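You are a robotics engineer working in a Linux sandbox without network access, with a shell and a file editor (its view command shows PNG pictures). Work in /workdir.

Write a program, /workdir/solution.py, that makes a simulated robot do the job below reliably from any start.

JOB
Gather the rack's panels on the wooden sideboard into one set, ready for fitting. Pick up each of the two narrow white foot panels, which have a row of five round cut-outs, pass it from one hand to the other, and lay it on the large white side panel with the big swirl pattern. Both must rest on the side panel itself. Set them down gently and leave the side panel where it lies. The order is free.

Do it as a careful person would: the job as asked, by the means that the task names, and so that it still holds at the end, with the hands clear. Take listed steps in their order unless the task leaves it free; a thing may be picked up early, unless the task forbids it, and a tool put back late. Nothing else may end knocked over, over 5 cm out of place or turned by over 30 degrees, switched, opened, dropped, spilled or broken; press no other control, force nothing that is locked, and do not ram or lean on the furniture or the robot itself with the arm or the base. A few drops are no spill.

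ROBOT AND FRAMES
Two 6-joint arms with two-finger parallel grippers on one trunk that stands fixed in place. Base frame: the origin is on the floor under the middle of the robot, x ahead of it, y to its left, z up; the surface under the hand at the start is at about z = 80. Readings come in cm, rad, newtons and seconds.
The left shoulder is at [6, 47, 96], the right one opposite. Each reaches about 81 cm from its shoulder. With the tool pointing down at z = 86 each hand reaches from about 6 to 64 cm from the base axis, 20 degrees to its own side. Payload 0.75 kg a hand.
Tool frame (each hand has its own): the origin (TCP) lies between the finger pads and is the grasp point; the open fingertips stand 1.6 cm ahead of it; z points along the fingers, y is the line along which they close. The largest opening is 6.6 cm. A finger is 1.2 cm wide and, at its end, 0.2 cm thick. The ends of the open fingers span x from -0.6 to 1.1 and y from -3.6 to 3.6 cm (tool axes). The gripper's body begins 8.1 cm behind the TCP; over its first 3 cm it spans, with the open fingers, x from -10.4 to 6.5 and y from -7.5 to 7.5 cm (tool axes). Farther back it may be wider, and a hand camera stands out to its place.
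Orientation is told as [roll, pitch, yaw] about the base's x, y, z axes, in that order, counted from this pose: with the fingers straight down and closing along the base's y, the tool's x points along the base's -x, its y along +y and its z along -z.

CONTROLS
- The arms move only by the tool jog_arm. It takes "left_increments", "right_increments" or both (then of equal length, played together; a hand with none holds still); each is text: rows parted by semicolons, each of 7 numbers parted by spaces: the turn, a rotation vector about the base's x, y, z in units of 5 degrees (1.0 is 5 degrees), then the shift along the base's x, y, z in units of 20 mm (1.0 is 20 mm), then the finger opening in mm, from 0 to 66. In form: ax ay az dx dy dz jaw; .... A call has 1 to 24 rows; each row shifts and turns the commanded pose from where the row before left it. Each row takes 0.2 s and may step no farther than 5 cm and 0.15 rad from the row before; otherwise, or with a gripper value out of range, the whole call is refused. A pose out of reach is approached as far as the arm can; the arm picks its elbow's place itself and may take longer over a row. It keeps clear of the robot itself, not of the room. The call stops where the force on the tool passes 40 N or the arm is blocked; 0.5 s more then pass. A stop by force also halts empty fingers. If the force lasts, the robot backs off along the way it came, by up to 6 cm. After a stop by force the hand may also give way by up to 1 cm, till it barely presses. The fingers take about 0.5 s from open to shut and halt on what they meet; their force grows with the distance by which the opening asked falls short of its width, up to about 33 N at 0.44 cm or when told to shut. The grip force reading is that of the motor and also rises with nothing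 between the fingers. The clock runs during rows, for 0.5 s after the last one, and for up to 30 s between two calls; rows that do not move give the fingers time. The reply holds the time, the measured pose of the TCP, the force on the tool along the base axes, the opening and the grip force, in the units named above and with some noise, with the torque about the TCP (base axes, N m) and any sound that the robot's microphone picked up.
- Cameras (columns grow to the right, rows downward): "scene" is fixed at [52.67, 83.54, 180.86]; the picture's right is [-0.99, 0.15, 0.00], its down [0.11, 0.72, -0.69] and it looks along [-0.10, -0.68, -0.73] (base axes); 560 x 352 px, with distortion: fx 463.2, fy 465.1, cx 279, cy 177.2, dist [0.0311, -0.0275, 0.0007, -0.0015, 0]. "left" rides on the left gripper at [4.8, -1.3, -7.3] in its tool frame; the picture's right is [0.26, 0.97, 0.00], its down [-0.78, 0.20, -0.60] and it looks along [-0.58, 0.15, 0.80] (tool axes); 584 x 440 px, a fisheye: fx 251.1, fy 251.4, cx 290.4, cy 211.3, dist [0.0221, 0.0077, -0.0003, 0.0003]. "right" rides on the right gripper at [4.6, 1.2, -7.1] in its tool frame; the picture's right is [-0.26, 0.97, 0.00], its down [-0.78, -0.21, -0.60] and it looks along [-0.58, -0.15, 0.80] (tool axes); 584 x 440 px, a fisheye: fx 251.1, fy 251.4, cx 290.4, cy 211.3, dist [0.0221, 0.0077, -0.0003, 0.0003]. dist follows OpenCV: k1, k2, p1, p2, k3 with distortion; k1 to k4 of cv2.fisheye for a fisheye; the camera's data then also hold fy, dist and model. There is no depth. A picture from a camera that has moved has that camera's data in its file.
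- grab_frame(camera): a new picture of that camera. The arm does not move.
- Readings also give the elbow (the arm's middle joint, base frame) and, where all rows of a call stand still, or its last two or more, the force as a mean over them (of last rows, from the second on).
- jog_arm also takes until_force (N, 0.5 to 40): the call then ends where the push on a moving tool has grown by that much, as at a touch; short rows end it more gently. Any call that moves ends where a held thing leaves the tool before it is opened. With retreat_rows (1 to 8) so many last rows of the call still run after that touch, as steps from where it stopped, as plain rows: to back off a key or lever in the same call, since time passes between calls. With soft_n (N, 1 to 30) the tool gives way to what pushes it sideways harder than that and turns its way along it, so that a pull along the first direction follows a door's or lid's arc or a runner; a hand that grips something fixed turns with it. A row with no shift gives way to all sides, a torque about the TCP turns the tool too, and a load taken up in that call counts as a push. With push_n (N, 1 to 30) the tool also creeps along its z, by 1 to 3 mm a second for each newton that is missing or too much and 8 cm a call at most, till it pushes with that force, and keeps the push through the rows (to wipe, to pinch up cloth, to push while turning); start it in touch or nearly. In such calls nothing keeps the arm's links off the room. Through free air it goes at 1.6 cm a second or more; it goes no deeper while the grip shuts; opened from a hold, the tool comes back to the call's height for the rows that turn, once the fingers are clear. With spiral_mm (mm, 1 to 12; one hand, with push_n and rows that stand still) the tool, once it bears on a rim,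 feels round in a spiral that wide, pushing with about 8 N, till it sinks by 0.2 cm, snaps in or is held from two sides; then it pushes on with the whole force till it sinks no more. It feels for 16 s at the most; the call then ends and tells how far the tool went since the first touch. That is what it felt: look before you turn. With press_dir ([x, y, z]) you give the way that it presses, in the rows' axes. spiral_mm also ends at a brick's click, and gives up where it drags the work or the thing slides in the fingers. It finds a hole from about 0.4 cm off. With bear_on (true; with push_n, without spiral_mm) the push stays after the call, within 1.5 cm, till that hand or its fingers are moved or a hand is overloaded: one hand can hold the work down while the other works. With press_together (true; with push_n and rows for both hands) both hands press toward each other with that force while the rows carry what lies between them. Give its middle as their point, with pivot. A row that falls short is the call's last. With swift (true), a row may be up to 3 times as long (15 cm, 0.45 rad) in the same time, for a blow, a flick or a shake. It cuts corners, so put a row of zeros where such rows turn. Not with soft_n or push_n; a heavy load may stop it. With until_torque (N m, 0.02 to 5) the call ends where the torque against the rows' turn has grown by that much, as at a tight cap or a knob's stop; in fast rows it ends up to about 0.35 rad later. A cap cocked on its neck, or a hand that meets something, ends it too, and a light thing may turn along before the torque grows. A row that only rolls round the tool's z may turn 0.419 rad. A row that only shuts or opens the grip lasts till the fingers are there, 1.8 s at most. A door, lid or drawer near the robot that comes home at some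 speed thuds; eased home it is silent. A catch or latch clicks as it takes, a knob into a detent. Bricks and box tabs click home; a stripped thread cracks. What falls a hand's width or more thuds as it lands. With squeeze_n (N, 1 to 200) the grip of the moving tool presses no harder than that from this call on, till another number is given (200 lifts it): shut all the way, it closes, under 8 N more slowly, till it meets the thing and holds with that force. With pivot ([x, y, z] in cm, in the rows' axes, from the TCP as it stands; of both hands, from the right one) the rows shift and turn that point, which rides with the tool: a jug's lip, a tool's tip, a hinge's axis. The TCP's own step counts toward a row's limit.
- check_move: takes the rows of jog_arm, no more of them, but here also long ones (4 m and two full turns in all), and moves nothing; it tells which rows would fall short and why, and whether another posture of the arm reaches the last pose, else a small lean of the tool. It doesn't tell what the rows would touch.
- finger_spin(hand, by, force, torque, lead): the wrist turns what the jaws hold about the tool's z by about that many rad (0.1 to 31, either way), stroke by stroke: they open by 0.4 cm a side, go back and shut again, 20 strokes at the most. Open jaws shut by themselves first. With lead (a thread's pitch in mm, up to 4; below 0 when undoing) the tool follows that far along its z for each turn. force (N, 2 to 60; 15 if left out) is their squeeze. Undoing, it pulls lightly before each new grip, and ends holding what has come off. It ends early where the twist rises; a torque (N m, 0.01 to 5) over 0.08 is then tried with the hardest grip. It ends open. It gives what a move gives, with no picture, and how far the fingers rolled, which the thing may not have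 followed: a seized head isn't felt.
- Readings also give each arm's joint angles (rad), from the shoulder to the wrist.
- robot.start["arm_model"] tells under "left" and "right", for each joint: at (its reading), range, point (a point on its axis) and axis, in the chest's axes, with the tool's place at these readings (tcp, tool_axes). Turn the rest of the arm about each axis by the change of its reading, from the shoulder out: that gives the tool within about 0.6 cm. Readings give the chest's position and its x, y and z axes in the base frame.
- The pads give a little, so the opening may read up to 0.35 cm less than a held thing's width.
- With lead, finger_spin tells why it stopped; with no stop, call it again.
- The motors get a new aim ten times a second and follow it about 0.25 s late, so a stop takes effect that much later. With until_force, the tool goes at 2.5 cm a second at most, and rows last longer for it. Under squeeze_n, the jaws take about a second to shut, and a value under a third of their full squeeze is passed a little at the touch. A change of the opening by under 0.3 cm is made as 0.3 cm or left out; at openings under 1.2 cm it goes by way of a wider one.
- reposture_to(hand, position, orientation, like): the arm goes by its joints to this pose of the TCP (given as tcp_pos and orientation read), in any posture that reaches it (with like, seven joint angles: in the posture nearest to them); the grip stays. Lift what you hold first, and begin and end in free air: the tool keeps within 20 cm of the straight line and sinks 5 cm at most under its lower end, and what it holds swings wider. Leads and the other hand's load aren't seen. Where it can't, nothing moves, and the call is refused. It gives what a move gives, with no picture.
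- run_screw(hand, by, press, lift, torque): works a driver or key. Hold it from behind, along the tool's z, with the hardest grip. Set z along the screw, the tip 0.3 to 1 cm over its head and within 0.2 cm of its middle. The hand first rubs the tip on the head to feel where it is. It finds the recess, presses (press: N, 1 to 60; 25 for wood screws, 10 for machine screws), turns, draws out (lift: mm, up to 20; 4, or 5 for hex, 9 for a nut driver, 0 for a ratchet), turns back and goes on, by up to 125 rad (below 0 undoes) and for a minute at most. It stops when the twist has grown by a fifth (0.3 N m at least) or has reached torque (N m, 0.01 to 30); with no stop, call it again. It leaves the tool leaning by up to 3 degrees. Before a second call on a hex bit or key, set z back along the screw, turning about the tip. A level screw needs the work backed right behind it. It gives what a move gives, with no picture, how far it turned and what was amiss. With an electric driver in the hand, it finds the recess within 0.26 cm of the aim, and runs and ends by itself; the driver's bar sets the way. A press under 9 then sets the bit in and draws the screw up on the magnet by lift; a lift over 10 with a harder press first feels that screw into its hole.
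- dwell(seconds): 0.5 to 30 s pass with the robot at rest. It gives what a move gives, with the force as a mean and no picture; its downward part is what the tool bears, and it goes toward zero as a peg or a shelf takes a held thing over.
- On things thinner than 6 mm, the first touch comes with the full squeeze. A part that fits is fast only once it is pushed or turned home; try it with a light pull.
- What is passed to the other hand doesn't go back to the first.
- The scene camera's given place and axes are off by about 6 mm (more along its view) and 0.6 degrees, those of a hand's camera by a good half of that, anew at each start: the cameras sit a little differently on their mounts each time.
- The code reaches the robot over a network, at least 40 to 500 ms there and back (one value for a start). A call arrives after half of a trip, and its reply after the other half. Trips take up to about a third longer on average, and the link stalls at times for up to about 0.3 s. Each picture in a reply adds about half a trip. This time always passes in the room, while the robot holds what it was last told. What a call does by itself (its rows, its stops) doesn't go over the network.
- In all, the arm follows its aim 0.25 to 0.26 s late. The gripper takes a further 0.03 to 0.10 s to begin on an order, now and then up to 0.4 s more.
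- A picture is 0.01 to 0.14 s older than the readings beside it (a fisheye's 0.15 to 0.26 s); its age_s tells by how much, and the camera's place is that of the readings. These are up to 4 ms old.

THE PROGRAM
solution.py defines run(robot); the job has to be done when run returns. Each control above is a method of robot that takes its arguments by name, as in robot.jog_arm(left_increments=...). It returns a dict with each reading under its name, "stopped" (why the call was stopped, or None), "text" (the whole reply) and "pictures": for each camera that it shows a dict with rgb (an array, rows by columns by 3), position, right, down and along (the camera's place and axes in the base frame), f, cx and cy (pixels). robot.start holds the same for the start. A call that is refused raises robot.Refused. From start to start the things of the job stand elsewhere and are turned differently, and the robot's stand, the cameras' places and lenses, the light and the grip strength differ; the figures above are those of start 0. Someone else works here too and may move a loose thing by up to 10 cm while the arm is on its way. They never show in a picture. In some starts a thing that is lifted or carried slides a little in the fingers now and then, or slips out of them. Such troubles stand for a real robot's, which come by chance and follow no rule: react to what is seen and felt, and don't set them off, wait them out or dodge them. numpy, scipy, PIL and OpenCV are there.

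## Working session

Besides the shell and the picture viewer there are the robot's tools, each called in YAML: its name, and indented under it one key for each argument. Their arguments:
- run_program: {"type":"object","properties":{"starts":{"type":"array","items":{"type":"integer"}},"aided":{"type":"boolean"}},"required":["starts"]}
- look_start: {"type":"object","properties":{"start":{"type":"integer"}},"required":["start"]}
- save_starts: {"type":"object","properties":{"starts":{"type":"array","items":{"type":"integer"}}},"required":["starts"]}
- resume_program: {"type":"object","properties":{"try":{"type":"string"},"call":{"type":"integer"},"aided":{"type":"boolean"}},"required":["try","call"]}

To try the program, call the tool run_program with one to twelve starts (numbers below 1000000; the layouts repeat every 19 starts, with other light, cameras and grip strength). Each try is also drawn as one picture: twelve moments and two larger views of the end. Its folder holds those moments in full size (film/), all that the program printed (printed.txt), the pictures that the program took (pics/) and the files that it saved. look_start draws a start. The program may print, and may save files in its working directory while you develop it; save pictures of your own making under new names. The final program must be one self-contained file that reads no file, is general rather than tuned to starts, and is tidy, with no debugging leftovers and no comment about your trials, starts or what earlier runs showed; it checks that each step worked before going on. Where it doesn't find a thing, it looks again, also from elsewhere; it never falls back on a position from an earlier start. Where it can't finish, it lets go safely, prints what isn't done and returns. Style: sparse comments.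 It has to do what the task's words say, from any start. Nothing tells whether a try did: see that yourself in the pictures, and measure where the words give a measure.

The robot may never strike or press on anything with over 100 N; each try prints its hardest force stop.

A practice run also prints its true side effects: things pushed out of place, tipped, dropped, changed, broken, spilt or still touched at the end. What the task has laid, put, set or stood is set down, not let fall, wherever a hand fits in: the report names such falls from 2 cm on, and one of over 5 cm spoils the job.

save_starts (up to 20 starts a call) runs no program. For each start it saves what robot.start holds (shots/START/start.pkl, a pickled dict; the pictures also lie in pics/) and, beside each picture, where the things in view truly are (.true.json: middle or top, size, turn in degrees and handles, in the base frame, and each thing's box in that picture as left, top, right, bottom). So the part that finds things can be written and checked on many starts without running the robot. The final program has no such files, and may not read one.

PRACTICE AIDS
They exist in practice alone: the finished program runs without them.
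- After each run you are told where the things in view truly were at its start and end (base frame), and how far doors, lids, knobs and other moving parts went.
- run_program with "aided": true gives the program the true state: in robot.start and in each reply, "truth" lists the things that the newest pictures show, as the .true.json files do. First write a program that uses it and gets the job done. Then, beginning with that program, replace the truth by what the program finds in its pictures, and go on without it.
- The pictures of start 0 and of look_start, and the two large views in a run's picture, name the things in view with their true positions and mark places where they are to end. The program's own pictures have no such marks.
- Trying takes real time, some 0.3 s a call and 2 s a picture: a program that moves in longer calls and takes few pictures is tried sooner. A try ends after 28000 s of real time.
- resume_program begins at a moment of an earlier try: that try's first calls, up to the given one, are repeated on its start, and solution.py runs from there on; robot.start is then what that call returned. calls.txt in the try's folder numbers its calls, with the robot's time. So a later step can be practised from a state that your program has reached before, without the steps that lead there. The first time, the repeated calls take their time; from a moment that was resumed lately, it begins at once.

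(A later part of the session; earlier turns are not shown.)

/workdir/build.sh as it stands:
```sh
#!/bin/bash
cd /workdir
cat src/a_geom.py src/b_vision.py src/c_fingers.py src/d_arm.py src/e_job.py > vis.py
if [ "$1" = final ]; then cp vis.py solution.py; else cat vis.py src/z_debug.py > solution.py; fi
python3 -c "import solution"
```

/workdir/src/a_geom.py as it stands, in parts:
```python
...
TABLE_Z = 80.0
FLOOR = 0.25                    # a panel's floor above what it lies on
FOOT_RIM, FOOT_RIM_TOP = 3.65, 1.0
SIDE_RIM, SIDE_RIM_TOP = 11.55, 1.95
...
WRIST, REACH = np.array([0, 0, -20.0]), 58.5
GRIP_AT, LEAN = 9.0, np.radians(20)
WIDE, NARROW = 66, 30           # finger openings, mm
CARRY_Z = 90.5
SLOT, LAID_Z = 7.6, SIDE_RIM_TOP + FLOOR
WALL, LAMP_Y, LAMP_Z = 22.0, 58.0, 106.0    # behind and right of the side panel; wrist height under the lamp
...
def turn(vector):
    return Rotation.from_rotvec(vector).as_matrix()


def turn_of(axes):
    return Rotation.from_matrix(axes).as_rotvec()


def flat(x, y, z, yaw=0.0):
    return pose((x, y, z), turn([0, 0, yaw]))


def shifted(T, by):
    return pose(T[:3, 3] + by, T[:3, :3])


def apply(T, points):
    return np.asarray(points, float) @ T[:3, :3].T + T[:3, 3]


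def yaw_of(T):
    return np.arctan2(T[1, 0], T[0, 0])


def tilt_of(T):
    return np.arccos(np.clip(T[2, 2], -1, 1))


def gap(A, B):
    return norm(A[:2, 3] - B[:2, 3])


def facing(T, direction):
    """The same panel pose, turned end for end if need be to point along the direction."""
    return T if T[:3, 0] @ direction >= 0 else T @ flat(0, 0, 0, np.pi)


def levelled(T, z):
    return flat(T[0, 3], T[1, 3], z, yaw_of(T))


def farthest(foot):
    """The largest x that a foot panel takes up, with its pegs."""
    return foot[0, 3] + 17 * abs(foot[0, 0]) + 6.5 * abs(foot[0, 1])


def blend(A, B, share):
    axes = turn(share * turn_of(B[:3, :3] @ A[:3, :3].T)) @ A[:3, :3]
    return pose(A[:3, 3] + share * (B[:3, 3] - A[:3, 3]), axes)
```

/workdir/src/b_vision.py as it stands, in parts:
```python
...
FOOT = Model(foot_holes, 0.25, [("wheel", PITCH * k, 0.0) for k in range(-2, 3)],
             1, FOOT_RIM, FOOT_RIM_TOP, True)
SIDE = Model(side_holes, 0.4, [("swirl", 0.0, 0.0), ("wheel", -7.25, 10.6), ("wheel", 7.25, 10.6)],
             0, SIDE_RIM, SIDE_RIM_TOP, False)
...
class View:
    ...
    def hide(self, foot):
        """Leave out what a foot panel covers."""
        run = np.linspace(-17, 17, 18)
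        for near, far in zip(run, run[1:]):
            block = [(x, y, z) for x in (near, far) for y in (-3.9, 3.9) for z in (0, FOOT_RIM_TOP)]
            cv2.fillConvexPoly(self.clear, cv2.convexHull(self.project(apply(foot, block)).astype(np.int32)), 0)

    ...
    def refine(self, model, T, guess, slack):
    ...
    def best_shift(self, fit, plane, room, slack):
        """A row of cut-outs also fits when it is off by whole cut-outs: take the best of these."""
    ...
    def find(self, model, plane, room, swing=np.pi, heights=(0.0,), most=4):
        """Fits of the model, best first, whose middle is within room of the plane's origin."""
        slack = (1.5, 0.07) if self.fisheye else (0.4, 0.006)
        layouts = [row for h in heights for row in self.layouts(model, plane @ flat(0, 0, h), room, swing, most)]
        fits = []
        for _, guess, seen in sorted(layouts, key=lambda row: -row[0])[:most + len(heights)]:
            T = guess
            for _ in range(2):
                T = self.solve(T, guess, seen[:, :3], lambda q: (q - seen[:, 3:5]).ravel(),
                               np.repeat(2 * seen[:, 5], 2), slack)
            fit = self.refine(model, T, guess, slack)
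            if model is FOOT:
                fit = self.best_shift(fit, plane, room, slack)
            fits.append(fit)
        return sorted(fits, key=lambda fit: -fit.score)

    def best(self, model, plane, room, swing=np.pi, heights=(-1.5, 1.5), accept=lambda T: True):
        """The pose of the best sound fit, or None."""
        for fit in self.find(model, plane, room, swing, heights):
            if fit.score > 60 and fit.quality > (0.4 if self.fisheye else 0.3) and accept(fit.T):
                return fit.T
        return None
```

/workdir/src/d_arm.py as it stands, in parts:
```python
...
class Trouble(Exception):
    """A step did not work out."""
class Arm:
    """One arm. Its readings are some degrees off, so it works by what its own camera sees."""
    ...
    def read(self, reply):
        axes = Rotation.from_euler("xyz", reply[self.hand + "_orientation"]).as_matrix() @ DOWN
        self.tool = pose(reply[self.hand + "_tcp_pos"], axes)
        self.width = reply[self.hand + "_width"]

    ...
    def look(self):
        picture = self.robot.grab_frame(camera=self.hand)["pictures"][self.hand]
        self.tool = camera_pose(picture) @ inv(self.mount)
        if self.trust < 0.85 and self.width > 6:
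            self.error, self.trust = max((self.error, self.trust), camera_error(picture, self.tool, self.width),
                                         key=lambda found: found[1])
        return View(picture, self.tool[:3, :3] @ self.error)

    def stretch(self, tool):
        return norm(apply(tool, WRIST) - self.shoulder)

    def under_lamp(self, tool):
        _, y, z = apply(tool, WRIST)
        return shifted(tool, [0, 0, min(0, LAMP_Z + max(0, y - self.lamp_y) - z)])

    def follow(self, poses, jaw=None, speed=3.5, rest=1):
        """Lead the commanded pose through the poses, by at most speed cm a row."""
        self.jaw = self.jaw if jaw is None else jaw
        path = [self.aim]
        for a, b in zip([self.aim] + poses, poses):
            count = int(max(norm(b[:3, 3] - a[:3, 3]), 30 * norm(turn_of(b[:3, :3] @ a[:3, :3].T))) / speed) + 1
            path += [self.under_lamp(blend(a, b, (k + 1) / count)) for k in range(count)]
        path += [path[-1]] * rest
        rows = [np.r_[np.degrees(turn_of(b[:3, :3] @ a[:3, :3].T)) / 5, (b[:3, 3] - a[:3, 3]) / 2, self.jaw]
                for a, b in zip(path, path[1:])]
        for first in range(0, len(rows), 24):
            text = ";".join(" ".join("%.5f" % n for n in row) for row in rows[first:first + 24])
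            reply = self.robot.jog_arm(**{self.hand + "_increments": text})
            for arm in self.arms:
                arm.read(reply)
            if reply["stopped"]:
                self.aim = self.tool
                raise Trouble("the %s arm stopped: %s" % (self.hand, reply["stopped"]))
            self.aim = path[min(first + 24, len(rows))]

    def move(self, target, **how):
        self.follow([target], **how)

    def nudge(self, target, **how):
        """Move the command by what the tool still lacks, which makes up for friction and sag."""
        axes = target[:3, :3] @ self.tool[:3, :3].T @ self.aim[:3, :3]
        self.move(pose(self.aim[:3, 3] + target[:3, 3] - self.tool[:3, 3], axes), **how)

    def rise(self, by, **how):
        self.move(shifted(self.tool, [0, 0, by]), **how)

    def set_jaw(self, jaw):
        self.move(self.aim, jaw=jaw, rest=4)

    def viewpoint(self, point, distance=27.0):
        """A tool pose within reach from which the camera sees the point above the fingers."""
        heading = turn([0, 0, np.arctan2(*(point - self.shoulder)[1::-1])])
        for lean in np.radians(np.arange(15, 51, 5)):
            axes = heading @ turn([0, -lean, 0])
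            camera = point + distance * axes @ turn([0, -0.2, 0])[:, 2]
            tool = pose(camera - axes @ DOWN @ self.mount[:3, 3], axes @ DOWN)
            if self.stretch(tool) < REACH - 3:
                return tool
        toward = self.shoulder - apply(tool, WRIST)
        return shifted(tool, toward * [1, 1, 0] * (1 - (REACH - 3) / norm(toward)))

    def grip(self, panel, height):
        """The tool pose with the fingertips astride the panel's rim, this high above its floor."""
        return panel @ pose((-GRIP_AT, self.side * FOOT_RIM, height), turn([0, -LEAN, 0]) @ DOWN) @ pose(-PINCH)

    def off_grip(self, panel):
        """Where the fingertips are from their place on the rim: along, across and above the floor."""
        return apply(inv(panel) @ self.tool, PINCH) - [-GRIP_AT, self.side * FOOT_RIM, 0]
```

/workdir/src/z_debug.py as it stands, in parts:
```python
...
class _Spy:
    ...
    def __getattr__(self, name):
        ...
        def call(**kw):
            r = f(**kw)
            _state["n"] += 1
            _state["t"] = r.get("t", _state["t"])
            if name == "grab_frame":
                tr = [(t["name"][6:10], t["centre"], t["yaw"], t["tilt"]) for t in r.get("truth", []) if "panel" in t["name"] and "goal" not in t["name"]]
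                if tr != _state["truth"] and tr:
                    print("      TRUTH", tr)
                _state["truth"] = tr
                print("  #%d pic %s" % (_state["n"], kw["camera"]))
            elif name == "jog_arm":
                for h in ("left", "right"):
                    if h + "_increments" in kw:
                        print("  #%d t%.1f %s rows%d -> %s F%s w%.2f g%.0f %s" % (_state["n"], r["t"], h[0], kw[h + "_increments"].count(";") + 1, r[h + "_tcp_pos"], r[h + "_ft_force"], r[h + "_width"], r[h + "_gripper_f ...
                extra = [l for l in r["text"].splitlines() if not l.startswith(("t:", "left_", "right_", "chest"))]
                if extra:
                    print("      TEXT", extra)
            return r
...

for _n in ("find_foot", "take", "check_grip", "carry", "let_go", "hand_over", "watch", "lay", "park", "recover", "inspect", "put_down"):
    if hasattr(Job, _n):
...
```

```bash
cd /workdir && python3 - <<'EOF'
s=open('src/d_arm.py').read()
old=s[s.index('        path = [self.aim]\n        for a, b'):s.index('        path += [path[-1]] * rest')]
s=s.replace(old,'''        path = [self.under_lamp(T) for T in in_steps([self.aim] + poses, speed)[1:]]
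        path = in_steps([self.aim] + path, speed + 0.5)
''')
s=s.replace('''        self.move(shifted(self.tool, [0, 0, by]), **how)
''','''        self.move(shifted(self.aim, [0, 0, by]), **how)
''')
s=s.replace('''    def set_jaw(self, jaw):
        self.move(self.aim, jaw=jaw, rest=4)
''','''    def set_jaw(self, jaw, ease=0.0):
        """Open or shut the fingers, after easing the command up so that they don't scrape."""
        if ease:
            self.rise(ease)
        self.move(self.aim, jaw=jaw, rest=3)
''')
s=s.replace("turn([0, -0.2, 0])","turn([0, -0.25, 0])")
open('src/d_arm.py','w').write(s)
s=open('src/a_geom.py').read()
s=s.rstrip('\n')+'''


def in_steps(poses, size):
    """A path through the poses in steps of at most size cm and size / 30 rad."""
    path = poses[:1]
    for a, b in zip(poses, poses[1:]):
        count = int(max(norm(b[:3, 3] - a[:3, 3]), 30 * norm(turn_of(b[:3, :3] @ a[:3, :3].T))) / size) + 1
        path += [blend(a, b, (k + 1) / count) for k in range(count)]
    return path

'''
s=s.replace("WIDE, NARROW = 66, 30 ","WIDE, NARROW = 66, 26 ")
open('src/a_geom.py','w').write(s)
s=open('src/b_vision.py').read()
s=s.replace('''        fits = []
        for _, guess, seen in sorted''','''        fits = [self.refine(model, plane, plane, slack)]
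        for _, guess, seen in sorted''')
s=s.replace('''            fit = self.refine(model, T, guess, slack)
            if model is FOOT:
                fit = self.best_shift(fit, plane, room, slack)
            fits.append(fit)
''','''            fits.append(self.refine(model, T, guess, slack))
        if model is FOOT:
            fits = [self.best_shift(fit, plane, room, slack) for fit in fits]
''')
open('src/b_vision.py','w').write(s)
s=open('src/z_debug.py').read()
s=s.replace('("t:", "left_", "right_", "chest")','("t:", "left_", "right_", "chest", "left joints", "right joints", "stop")')
s=s.replace('"recover", "inspect", "put_down"','"back_off", "inspect", "put_down"')
open('src/z_debug.py','w').write(s)
EOF
cat > src/e_job.py <<'EOF'

# ---------------------------------------------------------------- the job

def rests_well(laid):
    """Whether a foot panel, given in the side panel's frame, lies flat across both rims."""
    corners = apply(laid, [(x, y, 0) for x in (-SIDE_RIM, SIDE_RIM) for y in (-FOOT_RIM, FOOT_RIM)])
    return (abs(laid[0, 3]) < 2.2 and abs(laid[1, 0]) < 0.15 and np.all(abs(corners[:, 1]) < 14)
            and np.all(abs(corners[:, 2] - LAID_Z) < 0.8))


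class Job:
    def __init__(self, robot):
        self.robot = robot
        self.arms = []
        self.arms += [Arm(robot, hand, self.arms) for hand in ("left", "right")]
        self.side = self.wall_x = None
        self.passed = set()         # hands that have been passed their foot panel
        self.laid = {}              # by the hand that laid it: a foot panel in the side panel's frame
        self.loose = None           # last known pose of the foot panel in work

    # ------------------------------------------------------------ finding

    def scene(self):
        return View(self.robot.grab_frame(camera="scene")["pictures"]["scene"])

    def find_side(self, scene):
        board = flat(50, 0, TABLE_Z + FLOOR)
        side = scene.best(SIDE, board, (22, 45), heights=(0,))
        for y in (0, 15, -15):
            for arm in self.arms:
                if side is None:
                    arm.move(arm.viewpoint(board[:3, 3] + [0, y + 14 * arm.side, 0]))
                    side = arm.look().best(SIDE, board, (22, 45))
        if side is None:
            raise Trouble("the side panel is not to be seen")
        self.side = levelled(side, TABLE_Z + FLOOR)
        self.wall_x = side[0, 3] + WALL
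        self.arms[1].lamp_y = side[1, 3] - LAMP_Y

    def is_loose(self, foot):
        others = [self.side @ laid for laid in self.laid.values()]
        return not any(norm(foot[:3, 3] - T[:3, 3]) < 6 and abs(foot[:3, 0] @ T[:3, 1]) < 0.15 for T in others)

    def guess_foot(self, arm, scene):
        """Where the scene camera sees a foot panel on this arm's side, else the middle of that side."""
        area = flat(*self.side[:3, 3] + [0, 33 * arm.side, 0])
        foot = scene.best(FOOT, area, (20, 28), heights=(0,), accept=self.is_loose)
        return area if foot is None else foot

    def find_foot(self, arm):
        centre = np.r_[self.loose[:2, 3], TABLE_Z + FLOOR]
        for by in ((0, 0), (-6, -12), (-6, 12), (4, 0), (0, -24), (0, 24)):
            point = centre + [by[0], by[1] * arm.side, 0]
            arm.move(arm.viewpoint(point), jaw=WIDE)
            foot = arm.look().best(FOOT, flat(*point), (20, 24), heights=(-1.5, 1.5, 4), accept=self.is_loose)
            if foot is not None:
                return foot
        raise Trouble("the foot panel is not to be seen")

    def see_again(self, arm, foot):
        view = arm.look()
        for room, swing in (((4, 4), 0.2), ((14, 14), 1.0)):
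            seen = view.best(FOOT, foot, room, swing, (-1.5, 0, 1.5), self.is_loose)
            if seen is not None:
                return facing(seen, foot[:3, 0])
        return None

    # ------------------------------------------------------------ taking

    def take(self, arm, foot, depth, ease):
        """Bring the fingers down astride the rim, looking again at each height, and pinch it."""
        heights, stage, pushes = (9.0, 3.8, 1.5, depth), 0, 0
        for _ in range(16):
            if stage == 0:
                if arm.stretch(arm.grip(foot, 0)) > REACH + 1:
                    raise Trouble("the foot panel is out of reach")
                arm.move(arm.grip(foot, heights[0]), jaw=WIDE)
            seen = self.see_again(arm, foot)
            if seen is None:
                raise Trouble("the foot panel is no longer in view")
            moved = gap(seen, foot) > (4 if stage == 0 else 2)
            self.loose = foot = seen
            along, across, height = arm.off_grip(foot)
            if moved or (stage > 1 and abs(across) > 1.0):
                if height < 6:
                    arm.rise(7.5 - height, speed=2.0)
                stage = pushes = 0
                continue
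            if stage == 3 and height < 0.42:
                arm.set_jaw(0, ease)
                arm.held = inv(arm.tool) @ foot
                return self.check_grip(arm)
            if stage == 0 or (abs(along) < 1.0 and abs(across) < 0.6):
                stage = min(stage + 1, 3)
            pushes += stage == 3
            if pushes > 3:
                break
            arm.nudge(arm.grip(foot, heights[stage]), jaw=NARROW, speed=2.0 if stage < 2 else 0.7)
        raise Trouble("the fingers did not get down to the rim")

    def check_grip(self, arm):
        """Make sure that the panel is in the fingers, and see how it sits there."""
        if not arm.holding:
            raise Trouble("the %s hand is empty" % arm.hand)
        seen = self.see_again(arm, arm.tool @ arm.held)
        if seen is not None:
            arm.held = inv(arm.tool) @ seen
        self.loose = arm.tool @ arm.held

    def pick(self, arm):
        foot = self.find_foot(arm)
        outward = foot[:3, 3] - arm.shoulder
        self.take(arm, facing(foot, outward + [norm(outward), 0, 0]), 0.0, 0.7)

    def carry(self, arm, goal):
        """Lift the panel and swing it to the goal, with its ends short of the wall."""
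        for _ in range(3):
            start = arm.tool @ arm.held
            start = shifted(start, [0, 0, max(0.0, CARRY_Z - start[2, 3])])
            limit = max(self.wall_x - 3, farthest(start), farthest(goal))
            halfway = flat(*(start[:3, 3] + goal[:3, 3]) / 2, (yaw_of(start) + yaw_of(goal)) / 2)
            path = [shifted(T, [min(0, limit - farthest(T)), 0, 0]) for T in in_steps([start, halfway, goal], 2.5)]
            arm.follow([T @ inv(arm.held) for T in path], speed=3.0)
            self.check_grip(arm)
            if norm(self.loose[:3, 3] - goal[:3, 3]) < 2.5 and tilt_of(self.loose) < 0.08:
                break

    def let_go(self, arm, ease=0.0):
        arm.set_jaw(NARROW, ease)
        arm.held = None
        arm.follow([shifted(arm.aim, [0, 0, z]) for z in (0.8, 1.6, 2.4, 3.4, 4.8, 9)])

    def park(self, arm):
        arm.move(arm.viewpoint(self.side[:3, 3] + [0, 33 * arm.side, 0]), jaw=WIDE, rest=0)

    def hand_over(self, giver, taker):
        self.carry(giver, flat(min(self.side[0, 3] - 4, 46), 0, CARRY_Z, -giver.side * np.pi / 2))
        self.take(taker, self.loose @ flat(0, 0, 0, np.pi), 0.1, 0.3)
        self.passed.add(taker)
        self.let_go(giver)
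        self.park(giver)
        self.check_grip(taker)

    # ------------------------------------------------------------ laying

    def watch(self, watcher, foot):
        """The poses of the side panel and of a foot panel above it, from one picture."""
        view = watcher.look()
        foot = view.best(FOOT, foot, (6, 6), 0.3, (-2, 0, 2), self.is_loose)
        if foot is None:
            raise Trouble("the foot panel does not show above the side panel")
        view.hide(foot)
        for arm, laid in self.laid.items():
            other = view.best(FOOT, self.side @ laid, (5, 5), 0.3)
            if other is not None:
                view.hide(other)
        side = view.best(SIDE, self.side, (12, 12))
        if side is None:
            raise Trouble("the side panel does not show")
        side = facing(side, [1, 0, 0])
        return side, facing(foot, side[:3, 0])

    def free_place(self, arm):
        """This arm's half of the side panel, clear of the pegs of a foot panel in the other half."""
        y = SLOT
        for laid in self.laid.values():
            pegs = apply(laid, [(u, v, 0) for u in (-17, 17) for v in (-PEG, PEG)])
            y = max(y, np.max(arm.side * pegs[:, 1]) + PEG + 1.6)
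        return flat(0, arm.side * min(y, 9.6), LAID_Z)

    def lay(self, arm, watcher):
        """Set the panel down across the rims while the free hand's camera watches."""
        place = self.free_place(arm)
        self.carry(arm, levelled(facing(self.side, [1, 0, 0]) @ place, CARRY_Z))
        watcher.move(watcher.viewpoint(apply(self.side, [0, 0, 2]), 30.0), jaw=WIDE)
        heights, stage, pushes = (4.0, 1.5, -0.3), 0, 0
        foot = self.loose
        for _ in range(12):
            side, foot = self.watch(watcher, foot)
            off = inv(side @ place) @ foot
            ends = apply(off, [[-SIDE_RIM, 0, 0], [SIDE_RIM, 0, 0]])
            if stage == 2 and ends[:, 2].max() < 0.5:
                break
            if off[2, 3] < heights[stage] + 1.5 and abs(ends[:, 1]).max() < 0.7 and abs(off[0, 3]) < 0.9:
                stage = min(stage + 1, 2)
            pushes += stage == 2
            if pushes > 3:
                raise Trouble("the foot panel does not come down on the rims")
            goal = side @ place @ flat(0, 0, heights[stage])
            arm.nudge(arm.tool @ arm.held @ inv(foot) @ goal @ inv(arm.held), speed=(1.2, 0.8, 0.35)[stage])
            foot, self.loose = goal, arm.tool @ arm.held
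            if not arm.holding:
                raise Trouble("the %s hand is empty" % arm.hand)
        else:
            raise Trouble("the foot panel did not get to its place")
        self.let_go(arm, 0.9)
        side, foot = self.watch(watcher, foot)
        if not rests_well(inv(side) @ foot):
            raise Trouble("the foot panel does not rest flat on the rims")
        self.laid[arm] = inv(side) @ foot
        self.park(arm)

    # ------------------------------------------------------------ the whole

    def back_off(self, giver, taker):
        """After trouble: leave the panel in one hand at most, and take empty hands out of the way."""
        for arm in self.arms:
            if arm.held is not None:
                self.loose = arm.tool @ arm.held
        if taker.holding and not giver.holding:
            self.passed.add(taker)
        keeper = taker if taker in self.passed else giver
        for arm in self.arms:
            if not (arm is keeper and arm.holding and arm.held is not None):
                if arm.jaw < WIDE:
                    self.let_go(arm, 0.7)
                self.park(arm)

    def transfer(self, giver, taker):
        for attempt in range(8):
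            try:
                if attempt:
                    self.back_off(giver, taker)
                if taker not in self.passed:
                    if not giver.holding:
                        self.pick(giver)
                    self.hand_over(giver, taker)
                elif not taker.holding:
                    self.pick(taker)
                return self.lay(taker, giver)
            except Trouble as trouble:
                print("Trying again:", trouble)
        raise Trouble("too many tries")

    def do(self):
        scene = View(self.robot.start["pictures"]["scene"])
        self.find_side(scene)
        left, right = self.arms
        self.park(right)
        for giver, taker in ((left, right), (right, left)):
            self.loose = self.guess_foot(giver, scene)
            self.transfer(giver, taker)
            self.park(giver)


def run(robot):
    try:
        Job(robot).do()
    except Trouble as trouble:
        print("Not done:", trouble)
EOF
sed -i 's/^SLOT, LAID_Z = 7.6, SIDE_RIM_TOP + FLOOR/PEG = 6.5                       # half of a foot panel'"'"'s width over its pegs\nSLOT, LAID_Z = 7.6, SIDE_RIM_TOP + FLOOR/; s/6.5 \* abs(foot\[0, 1\])/PEG * abs(foot[0, 1])/' src/a_geom.py && ./build.sh
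cat > brief.sh <<'EOF'
#!/bin/bash
# brief.sh RUN : compact log
grep -v " pic " /workdir/runs/$1*/printed.txt | cut -c1-${2:-200}
EOF
chmod +x brief.sh
```

```text
(no output)
```

run_program:
  starts: [0,1,2,13]
  aided: true

```text
start 0: the program ran to its end; ended at 154 s after 94 calls; force stops 0; side effects: none; picture: runs/007_start0/film.png
truly, at the start (base frame, cm): white foot panel middle [48.0, 30.5, 81.4], turned 90.0 degrees; white side panel middle [48.0, 5.0, 81.5], turned -180.0 degrees; white foot panel middle [53.8, -35.5, 81.5], turned 141.0 degrees; blue liner cloth middle [48.0, -28.8, 80.1], its own corners [[61.2, -53.7, 80.1], [60.8, -5.6, 80.1], [35.1, -4.6, 80.1], [35.5, -52.6, 80.1]], 100% lying open; top sideboard drawer middle [42.4, -15.0, 63.1], slid to 0.0 (shut 0.0, open 28.8); tape measure middle [60.0, 48.1, 83.3], turned -180.0 degrees
truly, at the end (base frame, cm): white foot panel middle [47.7, -3.0, 83.7], turned -91.0 degrees; white side panel middle [48.0, 5.0, 81.5], turned -180.0 degrees; white foot panel middle [48.0, 12.6, 83.6], turned -90.0 degrees; blue liner cloth middle [48.0, -28.8, 80.1], its own corners [[61.2, -53.6, 80.1], [60.8, -5.6, 80.1], [35.1, -4.6, 80.1], [35.4, -52.6, 80.1]], 100% lying open; tape measure middle [60.0, 48.1, 83.3], turned -180.0 degrees; desk lamp plug middle [68.8, -54.0, 93.0], turned -90.0 degrees; desk lamp cord middle [66.0, -63.6, 81.7]; desk lamp middle [49.0, -71.0, 102.8], turned -120.0 degrees
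truly, parts that move: top sideboard drawer slides from 0 (shut) to 288 (open) mm: 0 at the start, 0 to 0 on the way, 0 at the end; left sideboard door turns from 0 (shut) to 108 (open) degrees: 0 at the start, 0 to 0 on the way, 0 at the end; desk lamp switch slides from 0 (shut) to 2 (open) mm: -0 at the start, -0 to -0 on the way, -0 at the end
12 | r-1.6 p-1.0 y0.6] [593, 239, -50, -111, -124, -179]
      find SIDE 0.3s 412/0.82/661 [48.79 4.82 79.34 | r-2.4 p-0.3 y1.2] [411, 305, 303, 234, 137, 32]
      REL [0.24 7.24 7.46 | r-1.0 p-0.9 y0.2]
  #85 t137.7 l rows6 -> [39.67, 15.99, 85.77] F[0.1, 0.1, 5.2] w0.21 g34 
== watch right [48.61 12.56 82.73 | r-2.4 p-0.3 y1.2]
      TRUTH [('foot', [47.7, -3.0, 83.7], -91.0, 0), ('side', [48.0, 5.0, 81.5], -180.0, 0), ('foot', [48.4, 12.4, 84.9], -90.0, 1)]
  #86 pic right
      find FOOT 0.5s 507/0.69/1031 [48.81 12.61 82.74 | r-2.8 p-0.8 y1.2] [507, 507, 507, 81, -89, -130, -152]
      find FOOT 0.3s 601/0.88/886 [48.51 -2.94 82.12 | r-1.5 p-1.0 y0.6] [601, 480, -67, -92, -108, -163]
      find SIDE 0.3s 326/0.83/521 [48.76 4.71 79.48 | r-2.5 p-0.1 y1.1] [308, 32, -32, -64, -79, -85]
      REL [0.22 7.74 3.61 | r-0.3 p-0.7 y0.1]
  #87 t140.9 l rows6 -> [39.59, 15.96, 84.5] F[-2.1, 1.6, 3.9] w0.21 g33 
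== watch right [48.60 12.39 81.04 | r-2.5 p-0.1 y1.1]
      TRUTH [('foot', [47.7, -3.0, 83.7], -91.0, 0), ('side', [48.0, 5.0, 81.5], -180.0, 0), ('foot', [48.3, 12.4, 83.6], -90.0, 1)]
  #88 pic right
      find FOOT 0.4s 496/0.70/993 [48.81 12.64 81.37 | r-2.6 p-1.1 y1.3] [495, 493, 470, -108, -134, -136, -208]
      find FOOT 0.3s 612/0.88/903 [48.51 -2.94 82.09 | r-2.2 p-1.0 y0.6] [611, 466, -104, -105, -150, -155]
      find SIDE 0.3s 291/0.82/472 [48.75 4.72 79.45 | r-2.1 p0.0 y1.2] [222, 93, 14, -19, -20, -50]
      REL [0.23 7.85 2.20 | r-0.6 p-1.1 y0.1]
== let_go left 
  #89 t143.4 l rows2 -> [39.37, 16.23, 84.48] F[-3.7, 4.9, -4.1] w0.21 g33 
  #90 t145.2 l rows4 -> [39.34, 16.2, 84.49] F[-1.7, 1.6, -2.9] w2.61 g0 
  #91 t147.5 l rows8 -> [39.42, 15.97, 92.11] F[3.1, -2.9, -8.3] w2.61 g0 
== watch right [48.81 12.64 81.37 | r-2.6 p-1.1 y1.3]
      TRUTH [('foot', [47.7, -3.0, 83.7], -91.0, 0), ('side', [48.0, 5.0, 81.5], -180.0, 0), ('foot', [48.0, 12.6, 83.6], -90.0, 0)]
  #92 pic right
      find FOOT 0.4s 552/0.73/1045 [48.47 12.82 81.35 | r-2.9 p-1.2 y0.7] [552, 551, 550, -11, -91, -137, -137]
      find FOOT 0.3s 615/0.88/910 [48.48 -2.90 82.10 | r-2.3 p-1.0 y0.6] [615, 273, -48, -92, -113, -173]
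      find SIDE 0.3s 297/0.81/485 [48.70 4.71 79.50 | r-2.2 p-0.0 y1.1] [231, 71, -3, -12, -22, -66]
      REL [-0.08 8.03 2.16 | r-0.7 p-1.2 y-0.5]
== park left
  #93 t151.2 l rows8 -> [42.52, 39.56, 97.48] F[13.5, -4.0, -0.8] w6.59 g0 
== park right
  #94 t153.8 r rows9 -> [43.22, -32.65, 97.6] F[15.8, 6.1, 2.2] w6.59 g0 
END t 153.8 calls 94

start 1: the program ran to its end; ended at 209 s after 160 calls; force stops 0; side effects: none; picture: runs/007_start1/film.png
truly, at the start (base frame, cm): white foot panel middle [53.0, 30.5, 81.4], turned 90.0 degrees; white side panel middle [53.0, 5.0, 81.5], turned 180.0 degrees; white foot panel middle [51.7, -33.2, 81.6], turned -61.0 degrees; blue liner cloth middle [53.0, -28.9, 80.1], its own corners [[66.2, -53.7, 80.1], [65.9, -5.7, 80.1], [40.1, -4.6, 80.1], [40.4, -52.6, 80.1]], 100% lying open; top sideboard drawer middle [47.4, -15.0, 63.1], slid to 0.0 (shut 0.0, open 28.8)
truly, at the end (base frame, cm): white foot panel middle [53.0, -2.8, 83.7], turned -91.0 degrees; white side panel middle [52.9, 5.0, 81.5], turned 180.0 degrees; white foot panel middle [52.3, 14.9, 83.6], turned 87.0 degrees; blue liner cloth middle [53.0, -28.8, 80.1], its own corners [[66.1, -53.6, 80.1], [65.9, -5.7, 80.1], [40.1, -4.6, 80.1], [40.4, -52.5, 80.1]], 100% lying open; tape measure middle [65.0, 48.0, 83.3], turned 180.0 degrees; desk lamp plug middle [73.8, -54.0, 93.0], turned -90.0 degrees; top sideboard drawer middle [47.4, -15.0, 63.1], slid to 0.0 (shut 0.0, open 28.8); desk lamp cord middle [71.0, -63.7, 81.7]; desk lamp middle [54.0, -71.0, 102.8], turned -120.0 degrees
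truly, parts that move: top sideboard drawer slides from 0 (shut) to 288 (open) mm: 0 at the start, 0 to 0 on the way, 0 at the end; left sideboard door turns from 0 (shut) to 108 (open) degrees: 0 at the start, 0 to 0 on the way, 0 at the end
96, -29, -90, -146, -149, -197]
      find SIDE 0.3s 275/0.77/480 [53.53 6.56 80.16 | r0.4 p1.4 y177.5] [237, 88, 71, 31, 27, -76]
      REL [0.42 6.76 4.05 | r0.1 p-1.0 y1.2]
  #151 t195.4 l rows8 -> [45.49, 16.98, 84.12] F[6.7, -9.1, 16.8] w0.23 g25 
== watch right [53.82 14.16 82.02 | r-0.4 p-1.4 y-2.5]
      TRUTH [('foot', [53.1, -2.8, 83.6], -91.0, 0), ('side', [53.0, 5.0, 81.5], 180.0, 0), ('foot', [53.8, 12.8, 83.7], 89.0, 2)]
  #152 pic right
      find FOOT 0.5s 474/0.69/971 [54.07 13.32 83.15 | r-0.8 p-0.2 y-1.5] [471, 469, 24, -60, -98, -116, -123]
      find FOOT 0.4s 596/0.89/862 [53.37 -1.51 82.70 | r1.3 p-0.1 y-0.8] [596, -29, -104, -109, -143, -156]
      find SIDE 0.4s 262/0.80/441 [53.54 6.20 80.36 | r-0.4 p-0.2 y-180.0] [255, 226, -63, -124, -124, -137]
      REL [0.52 7.13 2.74 | r-1.2 p-0.4 y-1.6]
  #153 t198.1 l rows4 -> [45.53, 17.02, 84.13] F[7.6, -5.0, 18.8] w0.23 g25 
== watch right [53.55 13.79 82.31 | r0.4 p0.2 y0.0]
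      TRUTH [('foot', [53.1, -2.8, 83.6], -91.0, 0), ('side', [53.0, 5.0, 81.5], -180.0, 0), ('foot', [53.8, 12.8, 83.7], 88.0, 3)]
  #154 pic right
      find FOOT 0.4s 457/0.69/942 [54.12 13.39 83.14 | r-1.0 p-0.3 y-1.8] [454, 450, -54, -62, -102, -128, -152]
      find FOOT 0.4s 597/0.89/864 [53.37 -1.51 82.75 | r1.2 p-0.0 y-0.8] [597, 40, -31, -106, -150, -153]
      find SIDE 0.3s 267/0.81/440 [53.50 6.22 80.38 | r-0.8 p0.2 y179.4] [221, 220, -22, -64, -110, -125]
      REL [0.56 7.22 2.66 | r-1.8 p-0.2 y-1.2]
== let_go left 
  #155 t200.3 l rows2 -> [45.29, 17.25, 84.14] F[9.3, -8.0, 10.4] w0.23 g25 
  #156 t201.8 l rows4 -> [44.98, 17.3, 84.05] F[-0.4, 0.0, 10.8] w2.65 g1 
  #157 t204.0 l rows8 -> [44.09, 18.19, 89.77] F[-0.4, 1.5, -10.0] w2.61 g0 
== watch right [54.12 13.39 83.14 | r-1.0 p-0.3 y-1.8]
      TRUTH [('foot', [53.0, -2.8, 83.7], -91.0, 0), ('side', [52.9, 5.0, 81.5], 180.0, 0), ('foot', [52.3, 14.9, 83.6], 87.0, 0)]
  #158 pic right
      find FOOT 0.4s 504/0.70/999 [52.61 15.51 83.09 | r0.5 p-0.2 y-3.6] [502, 499, 12, -58, -65, -126, -183]
      find FOOT 0.3s 606/0.90/866 [53.33 -1.43 82.81 | r1.1 p-0.0 y-0.8] [605, -2, -30, -119, -136, -138]
      find SIDE 0.3s 305/0.79/521 [53.33 6.01 80.79 | r-0.4 p-0.9 y-179.9] [123, 108, 91, -74, -79, -112]
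      REL [-0.74 9.52 2.23 | r0.2 p-1.2 y-3.7]
== park left
  #159 t207.2 l rows7 -> [48.12, 40.12, 96.74] F[-1.3, 0.5, -9.7] w6.59 g0 
== park right
  #160 t209.3 r rows8 -> [49.02, -31.58, 96.86] F[12.4, 4.9, -2.5] w6.59 g0 
END t 209.3 calls 160

start 2: the program ran to its end; ended at 331 s after 202 calls; force stops 1, the hardest at 40 N; side effects: none; picture: runs/007_start2/film.png
truly, at the start (base frame, cm): white foot panel middle [48.0, 25.5, 81.4], turned 90.0 degrees; white side panel middle [48.0, 0.0, 81.5], turned -180.0 degrees; white foot panel middle [52.0, -44.8, 81.5], turned -65.0 degrees; blue liner cloth middle [48.0, -33.9, 80.1], its own corners [[61.2, -58.7, 80.1], [60.8, -10.7, 80.1], [35.1, -9.7, 80.1], [35.5, -57.6, 80.1]], 100% lying open; top sideboard drawer middle [42.4, -20.0, 63.1], slid to 0.0 (shut 0.0, open 28.8)
truly, at the end (base frame, cm): white foot panel middle [48.1, -8.0, 83.7], turned -90.0 degrees; white side panel middle [47.9, 0.0, 81.5], turned 180.0 degrees; white foot panel middle [48.0, 9.4, 83.6], turned 87.0 degrees; blue liner cloth middle [48.0, -33.8, 80.1], its own corners [[61.2, -58.6, 80.1], [60.8, -10.7, 80.1], [35.1, -9.6, 80.1], [35.5, -57.5, 80.1]], 100% lying open; top sideboard drawer middle [42.4, -20.0, 63.1], slid to 0.0 (shut 0.0, open 28.8); tape measure middle [60.0, 43.0, 83.3], turned 180.0 degrees
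truly, parts that move: top sideboard drawer slides from 0 (shut) to 288 (open) mm: 0 at the start, 0 to 0 on the way, 0 at the end; left sideboard door turns from 0 (shut) to 108 (open) degrees: 0 at the start, 0 to 0 on the way, 0 at the end; desk lamp switch slides from 0 (shut) to 2 (open) mm: -0 at the start, -0 to -0 on the way, -0 at the end; right sideboard door turns from 0 (shut) to 108 (open) degrees: 0 at the start, 0 to 0 on the way, 0 at the end
-1.0 y-1.9] [401, 398, -81, -102, -138, -139, -169]
      find FOOT 0.2s 583/0.87/877 [48.55 -7.46 82.32 | r0.4 p-0.1 y-1.2] [583, 66, -34, -61, -65, -94]
      find SIDE 0.3s 330/0.81/538 [48.70 0.36 79.71 | r0.5 p0.3 y178.5] [118, 113, 63, 36, 31, -29]
      REL [0.23 7.80 4.34 | r-0.2 p-0.7 y-0.4]
  #195 t320.0 l rows8 -> [40.03, 10.87, 84.97] F[-3.0, 4.1, 3.7] w0.21 g33 
== watch right [48.90 7.97 81.54 | r-0.5 p-0.3 y-1.5]
      TRUTH [('foot', [48.1, -8.0, 83.6], -90.0, 0), ('side', [48.0, 0.0, 81.5], 180.0, 0), ('foot', [48.6, 8.5, 84.0], 90.0, 1)]
  #196 pic right
      find FOOT 0.4s 420/0.66/907 [49.27 8.25 82.65 | r-0.8 p-0.7 y-0.8] [418, 413, 27, -72, -88, -147, -162]
      find FOOT 0.2s 581/0.86/878 [48.57 -7.44 82.25 | r0.6 p-0.3 y-1.2] [581, 61, -56, -63, -92, -107]
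      find SIDE 0.3s 294/0.79/495 [48.72 0.39 79.65 | r0.6 p0.5 y178.5] [57, 6, -16, -68, -135, -144]
      REL [0.35 7.84 3.09 | r-0.1 p-0.3 y0.7]
  #197 t323.3 l rows5 -> [40.12, 10.61, 84.61] F[1.5, -1.6, 11.9] w0.21 g33 
== watch right [48.91 8.01 81.47 | r-0.6 p-0.5 y-1.5]
      TRUTH [('foot', [48.1, -8.0, 83.6], -90.0, 0), ('side', [48.0, 0.0, 81.5], 180.0, 0), ('foot', [48.7, 8.2, 83.6], 89.0, 1)]
  #198 pic right
      find FOOT 0.4s 438/0.66/944 [49.37 7.95 82.18 | r-1.0 p-0.2 y-1.4] [435, 435, -82, -108, -138, -163, -175]
      find FOOT 0.3s 581/0.87/871 [48.57 -7.46 82.30 | r0.4 p-0.2 y-1.2] [581, 68, 26, -39, -110, -230]
      find SIDE 0.3s 223/0.58/594 [48.75 0.37 79.64 | r0.5 p-0.4 y-114.1] [68, 0, -26, -33, -65, -133]
      REL [7.15 2.50 2.61 | r-0.4 p0.2 y-67.3]
== let_go left 
  #199 t326.0 l rows2 -> [40.07, 10.69, 84.6] F[-0.4, 1.7, 1.8] w0.21 g33 
  #200 t327.8 l rows4 -> [39.89, 10.63, 84.61] F[0.2, -0.8, 1.4] w2.60 g0 
  #201 t330.2 l rows8 -> [39.71, 10.84, 91.68] F[-0.3, -0.8, -8.6] w2.60 g0 
== watch right [49.37 7.95 82.18 | r-1.0 p-0.2 y-1.4]
      TRUTH [('foot', [48.1, -8.0, 83.7], -90.0, 0), ('side', [47.9, 0.0, 81.5], 180.0, 0), ('foot', [48.0, 9.4, 83.6], 87.0, 0)]
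  #202 pic right
      find FOOT 0.3s 412/0.66/891 [48.64 9.21 82.10 | r-0.9 p-0.5 y-4.0] [412, 411, 18, -33, -66, -76, -121]
      find FOOT 0.2s 587/0.86/888 [48.53 -7.43 82.37 | r0.2 p-0.2 y-1.2] [587, 95, 9, -76, -100, -147]
      find SIDE 0.3s 226/0.51/725 [48.75 0.45 79.60 | r0.6 p-0.2 y-136.3] [58, 2, -10, -20, -38, -128]
      REL [5.96 6.38 2.59 | r-0.3 p-0.2 y-47.7]
Trying again: the foot panel does not rest flat on the rims
Not done: too many tries
END t 330.2 calls 202

start 13: the program ran to its end; ended at 209 s after 139 calls; force stops 0; side effects: none; picture: runs/007_start13/film.png
truly, at the start (base frame, cm): white foot panel middle [45.2, 33.7, 81.4], turned 82.0 degrees; white side panel middle [48.0, 5.0, 81.5], turned -180.0 degrees; white foot panel middle [37.9, -34.9, 81.5], turned 24.0 degrees; blue liner cloth middle [48.0, -28.8, 80.1], its own corners [[61.2, -53.7, 80.1], [60.8, -5.6, 80.1], [35.1, -4.7, 80.1], [35.5, -52.6, 80.1]], 100% lying open
truly, at the end (base frame, cm): white foot panel middle [48.2, -2.6, 83.7], turned -91.0 degrees; white side panel middle [47.9, 5.0, 81.5], turned -180.0 degrees; white foot panel middle [47.6, 13.6, 83.6], turned -92.0 degrees; blue liner cloth middle [48.0, -28.8, 80.1], its own corners [[61.2, -53.7, 80.1], [60.8, -5.6, 80.1], [35.1, -4.6, 80.1], [35.5, -52.6, 80.1]], 100% lying open; tape measure middle [60.0, 48.1, 83.3], turned -180.0 degrees; desk lamp plug middle [68.8, -54.0, 93.0], turned -90.0 degrees; top sideboard drawer middle [42.4, -15.0, 63.1], slid to 0.0 (shut 0.0, open 28.8); desk lamp cord middle [66.0, -63.6, 81.7]; desk lamp middle [49.0, -71.0, 102.8], turned -120.0 degrees
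truly, parts that move: top sideboard drawer slides from 0 (shut) to 288 (open) mm: 0 at the start, 0 to 0 on the way, 0 at the end; left sideboard door turns from 0 (shut) to 108 (open) degrees: 0 at the start, 0 to 0 on the way, 0 at the end
10, -56, -57, -143, -203]
      find SIDE 0.4s 302/0.83/481 [48.54 5.82 79.92 | r0.7 p1.3 y-178.4] [41, -37, -101, -105, -134, -143]
      REL [0.06 7.54 3.66 | r-0.3 p-0.1 y-0.3]
  #130 t193.8 l rows6 -> [39.69, 16.94, 84.16] F[-4.5, 6.9, 12.3] w0.22 g25 
== watch right [48.29 13.44 81.73 | r-0.7 p-1.3 y1.6]
      TRUTH [('foot', [48.2, -2.7, 83.7], -91.0, 0), ('side', [48.0, 5.0, 81.5], -180.0, 0), ('foot', [48.2, 12.0, 83.6], -91.0, 1)]
  #131 pic right
      find FOOT 0.5s 501/0.75/905 [48.35 13.09 82.47 | r-0.9 p-1.0 y1.3] [498, 498, 498, 106, -157, -161, -179]
      find FOOT 0.4s 645/0.91/910 [48.82 -1.71 82.63 | r-0.4 p-0.9 y0.7] [644, -26, -40, -144, -206, -259]
      find SIDE 0.3s 270/0.82/434 [48.59 5.80 79.92 | r0.9 p0.7 y-177.9] [270, -11, -28, -77, -101, -102]
      REL [0.05 7.26 2.66 | r-0.1 p-0.3 y-0.8]
  #132 t196.8 l rows4 -> [39.82, 16.8, 84.13] F[-2.2, 4.0, 18.8] w0.22 g25 
== watch right [48.29 13.42 81.70 | r-0.9 p-0.7 y2.1]
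      TRUTH [('foot', [48.2, -2.7, 83.6], -91.0, 0), ('side', [48.0, 5.0, 81.5], -180.0, 0), ('foot', [48.4, 11.9, 83.6], -90.0, 1)]
  #133 pic right
      find FOOT 0.4s 513/0.76/918 [48.53 13.07 82.36 | r-0.7 p-1.4 y1.4] [512, 511, 364, -80, -141, -177, -180]
      find FOOT 0.3s 617/0.91/872 [48.86 -1.67 82.57 | r0.0 p-1.0 y0.7] [617, -32, -39, -112, -185, -226]
      find SIDE 0.3s 273/0.84/427 [48.59 5.81 79.89 | r0.7 p1.2 y-178.3] [258, 6, -35, -48, -51, -106]
      REL [0.21 7.22 2.56 | r0.0 p-0.2 y-0.3]
== let_go left 
  #134 t199.3 l rows2 -> [39.75, 16.83, 84.14] F[0.7, 0.2, 6.1] w0.22 g25 
  #135 t201.0 l rows4 -> [39.58, 16.86, 84.16] F[0.1, -0.5, 7.0] w2.58 g0 
  #136 t203.3 l rows8 -> [39.11, 17.36, 90.97] F[-0.5, -0.9, -8.6] w2.62 g0 
== watch right [48.53 13.07 82.36 | r-0.7 p-1.4 y1.4]
      TRUTH [('foot', [48.2, -2.6, 83.7], -91.0, 0), ('side', [47.9, 5.0, 81.5], -180.0, 0), ('foot', [47.6, 13.6, 83.6], -92.0, 0)]
  #137 pic right
      find FOOT 0.4s 554/0.77/980 [47.65 14.63 82.38 | r-0.3 p-1.2 y-0.1] [553, 553, -43, -63, -82, -140, -179]
      find FOOT 0.3s 644/0.91/903 [48.80 -1.63 82.56 | r-0.1 p-1.0 y0.6] [644, -32, -47, -104, -157, -242]
      find SIDE 0.4s 320/0.84/500 [48.53 5.80 79.91 | r0.7 p1.0 y-178.3] [314, -40, -85, -99, -104, -109]
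      REL [-0.57 8.82 2.60 | r0.5 p-0.2 y-1.8]
== park left
  #138 t206.9 l rows7 -> [40.93, 39.95, 97.07] F[4.8, -1.5, -6.2] w6.59 g0 
== park right
  #139 t209.4 r rows9 -> [41.72, -32.18, 96.99] F[13.8, 6.2, 1.3] w6.59 g0 
END t 209.4 calls 139
```

```bash
cd /workdir && for s in 1 2 13; do echo "=== $s"; grep -n -E "Trying|Not done|TEXT|stopped" runs/007_start$s/printed.txt | cut -c1-260; done
```

```text
=== 1
70:Trying again: the fingers did not get down to the rim
113:Trying again: the fingers did not get down to the rim
281:Trying again: the fingers did not get down to the rim
=== 2
69:Trying again: the foot panel is out of reach
75:      TEXT ['right hand out of reach, approached as far as the arm can: row 2 (row 2: the arm is stretched; short by 0.5 cm and 0.0 rad)']
87:  #35 t58.4 r rows12 -> [48.82, -13.03, 90.95] F[7.2, 4.7, 2.7] w6.60 g0 stopped in row 12 (right hand): the force on the tool passed its limit at 40 N (the readings are from after the stop); the commanded pose is now the measured one
88:Trying again: the right arm stopped: stopped in row 12 (right hand): the force on the tool passed its limit at 40 N (the readings are from after the stop); the commanded pose is now the measured one
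119:      TEXT ['right hand out of reach, approached as far as the arm can: row 3 (row 3: joint 3 at its end (1 is at the shoulder); short by 0.8 cm and 0.017 rad)']
140:      TEXT ['right hand out of reach, approached as far as the arm can: row 3 (row 3: the arm is stretched; short by 1.5 cm and 0.0 rad)']
328:Trying again: the foot panel does not show above the side panel
356:Trying again: the foot panel does not show above the side panel
385:Trying again: the foot panel does not show above the side panel
414:Trying again: the foot panel does not show above the side panel
443:Trying again: the foot panel does not show above the side panel
472:Trying again: the foot panel does not show above the side panel
501:Trying again: the foot panel does not show above the side panel
584:Trying again: the foot panel does not rest flat on the rims
585:Not done: too many tries
=== 13
75:Trying again: the fingers did not get down to the rim
116:Trying again: the fingers did not get down to the rim
```

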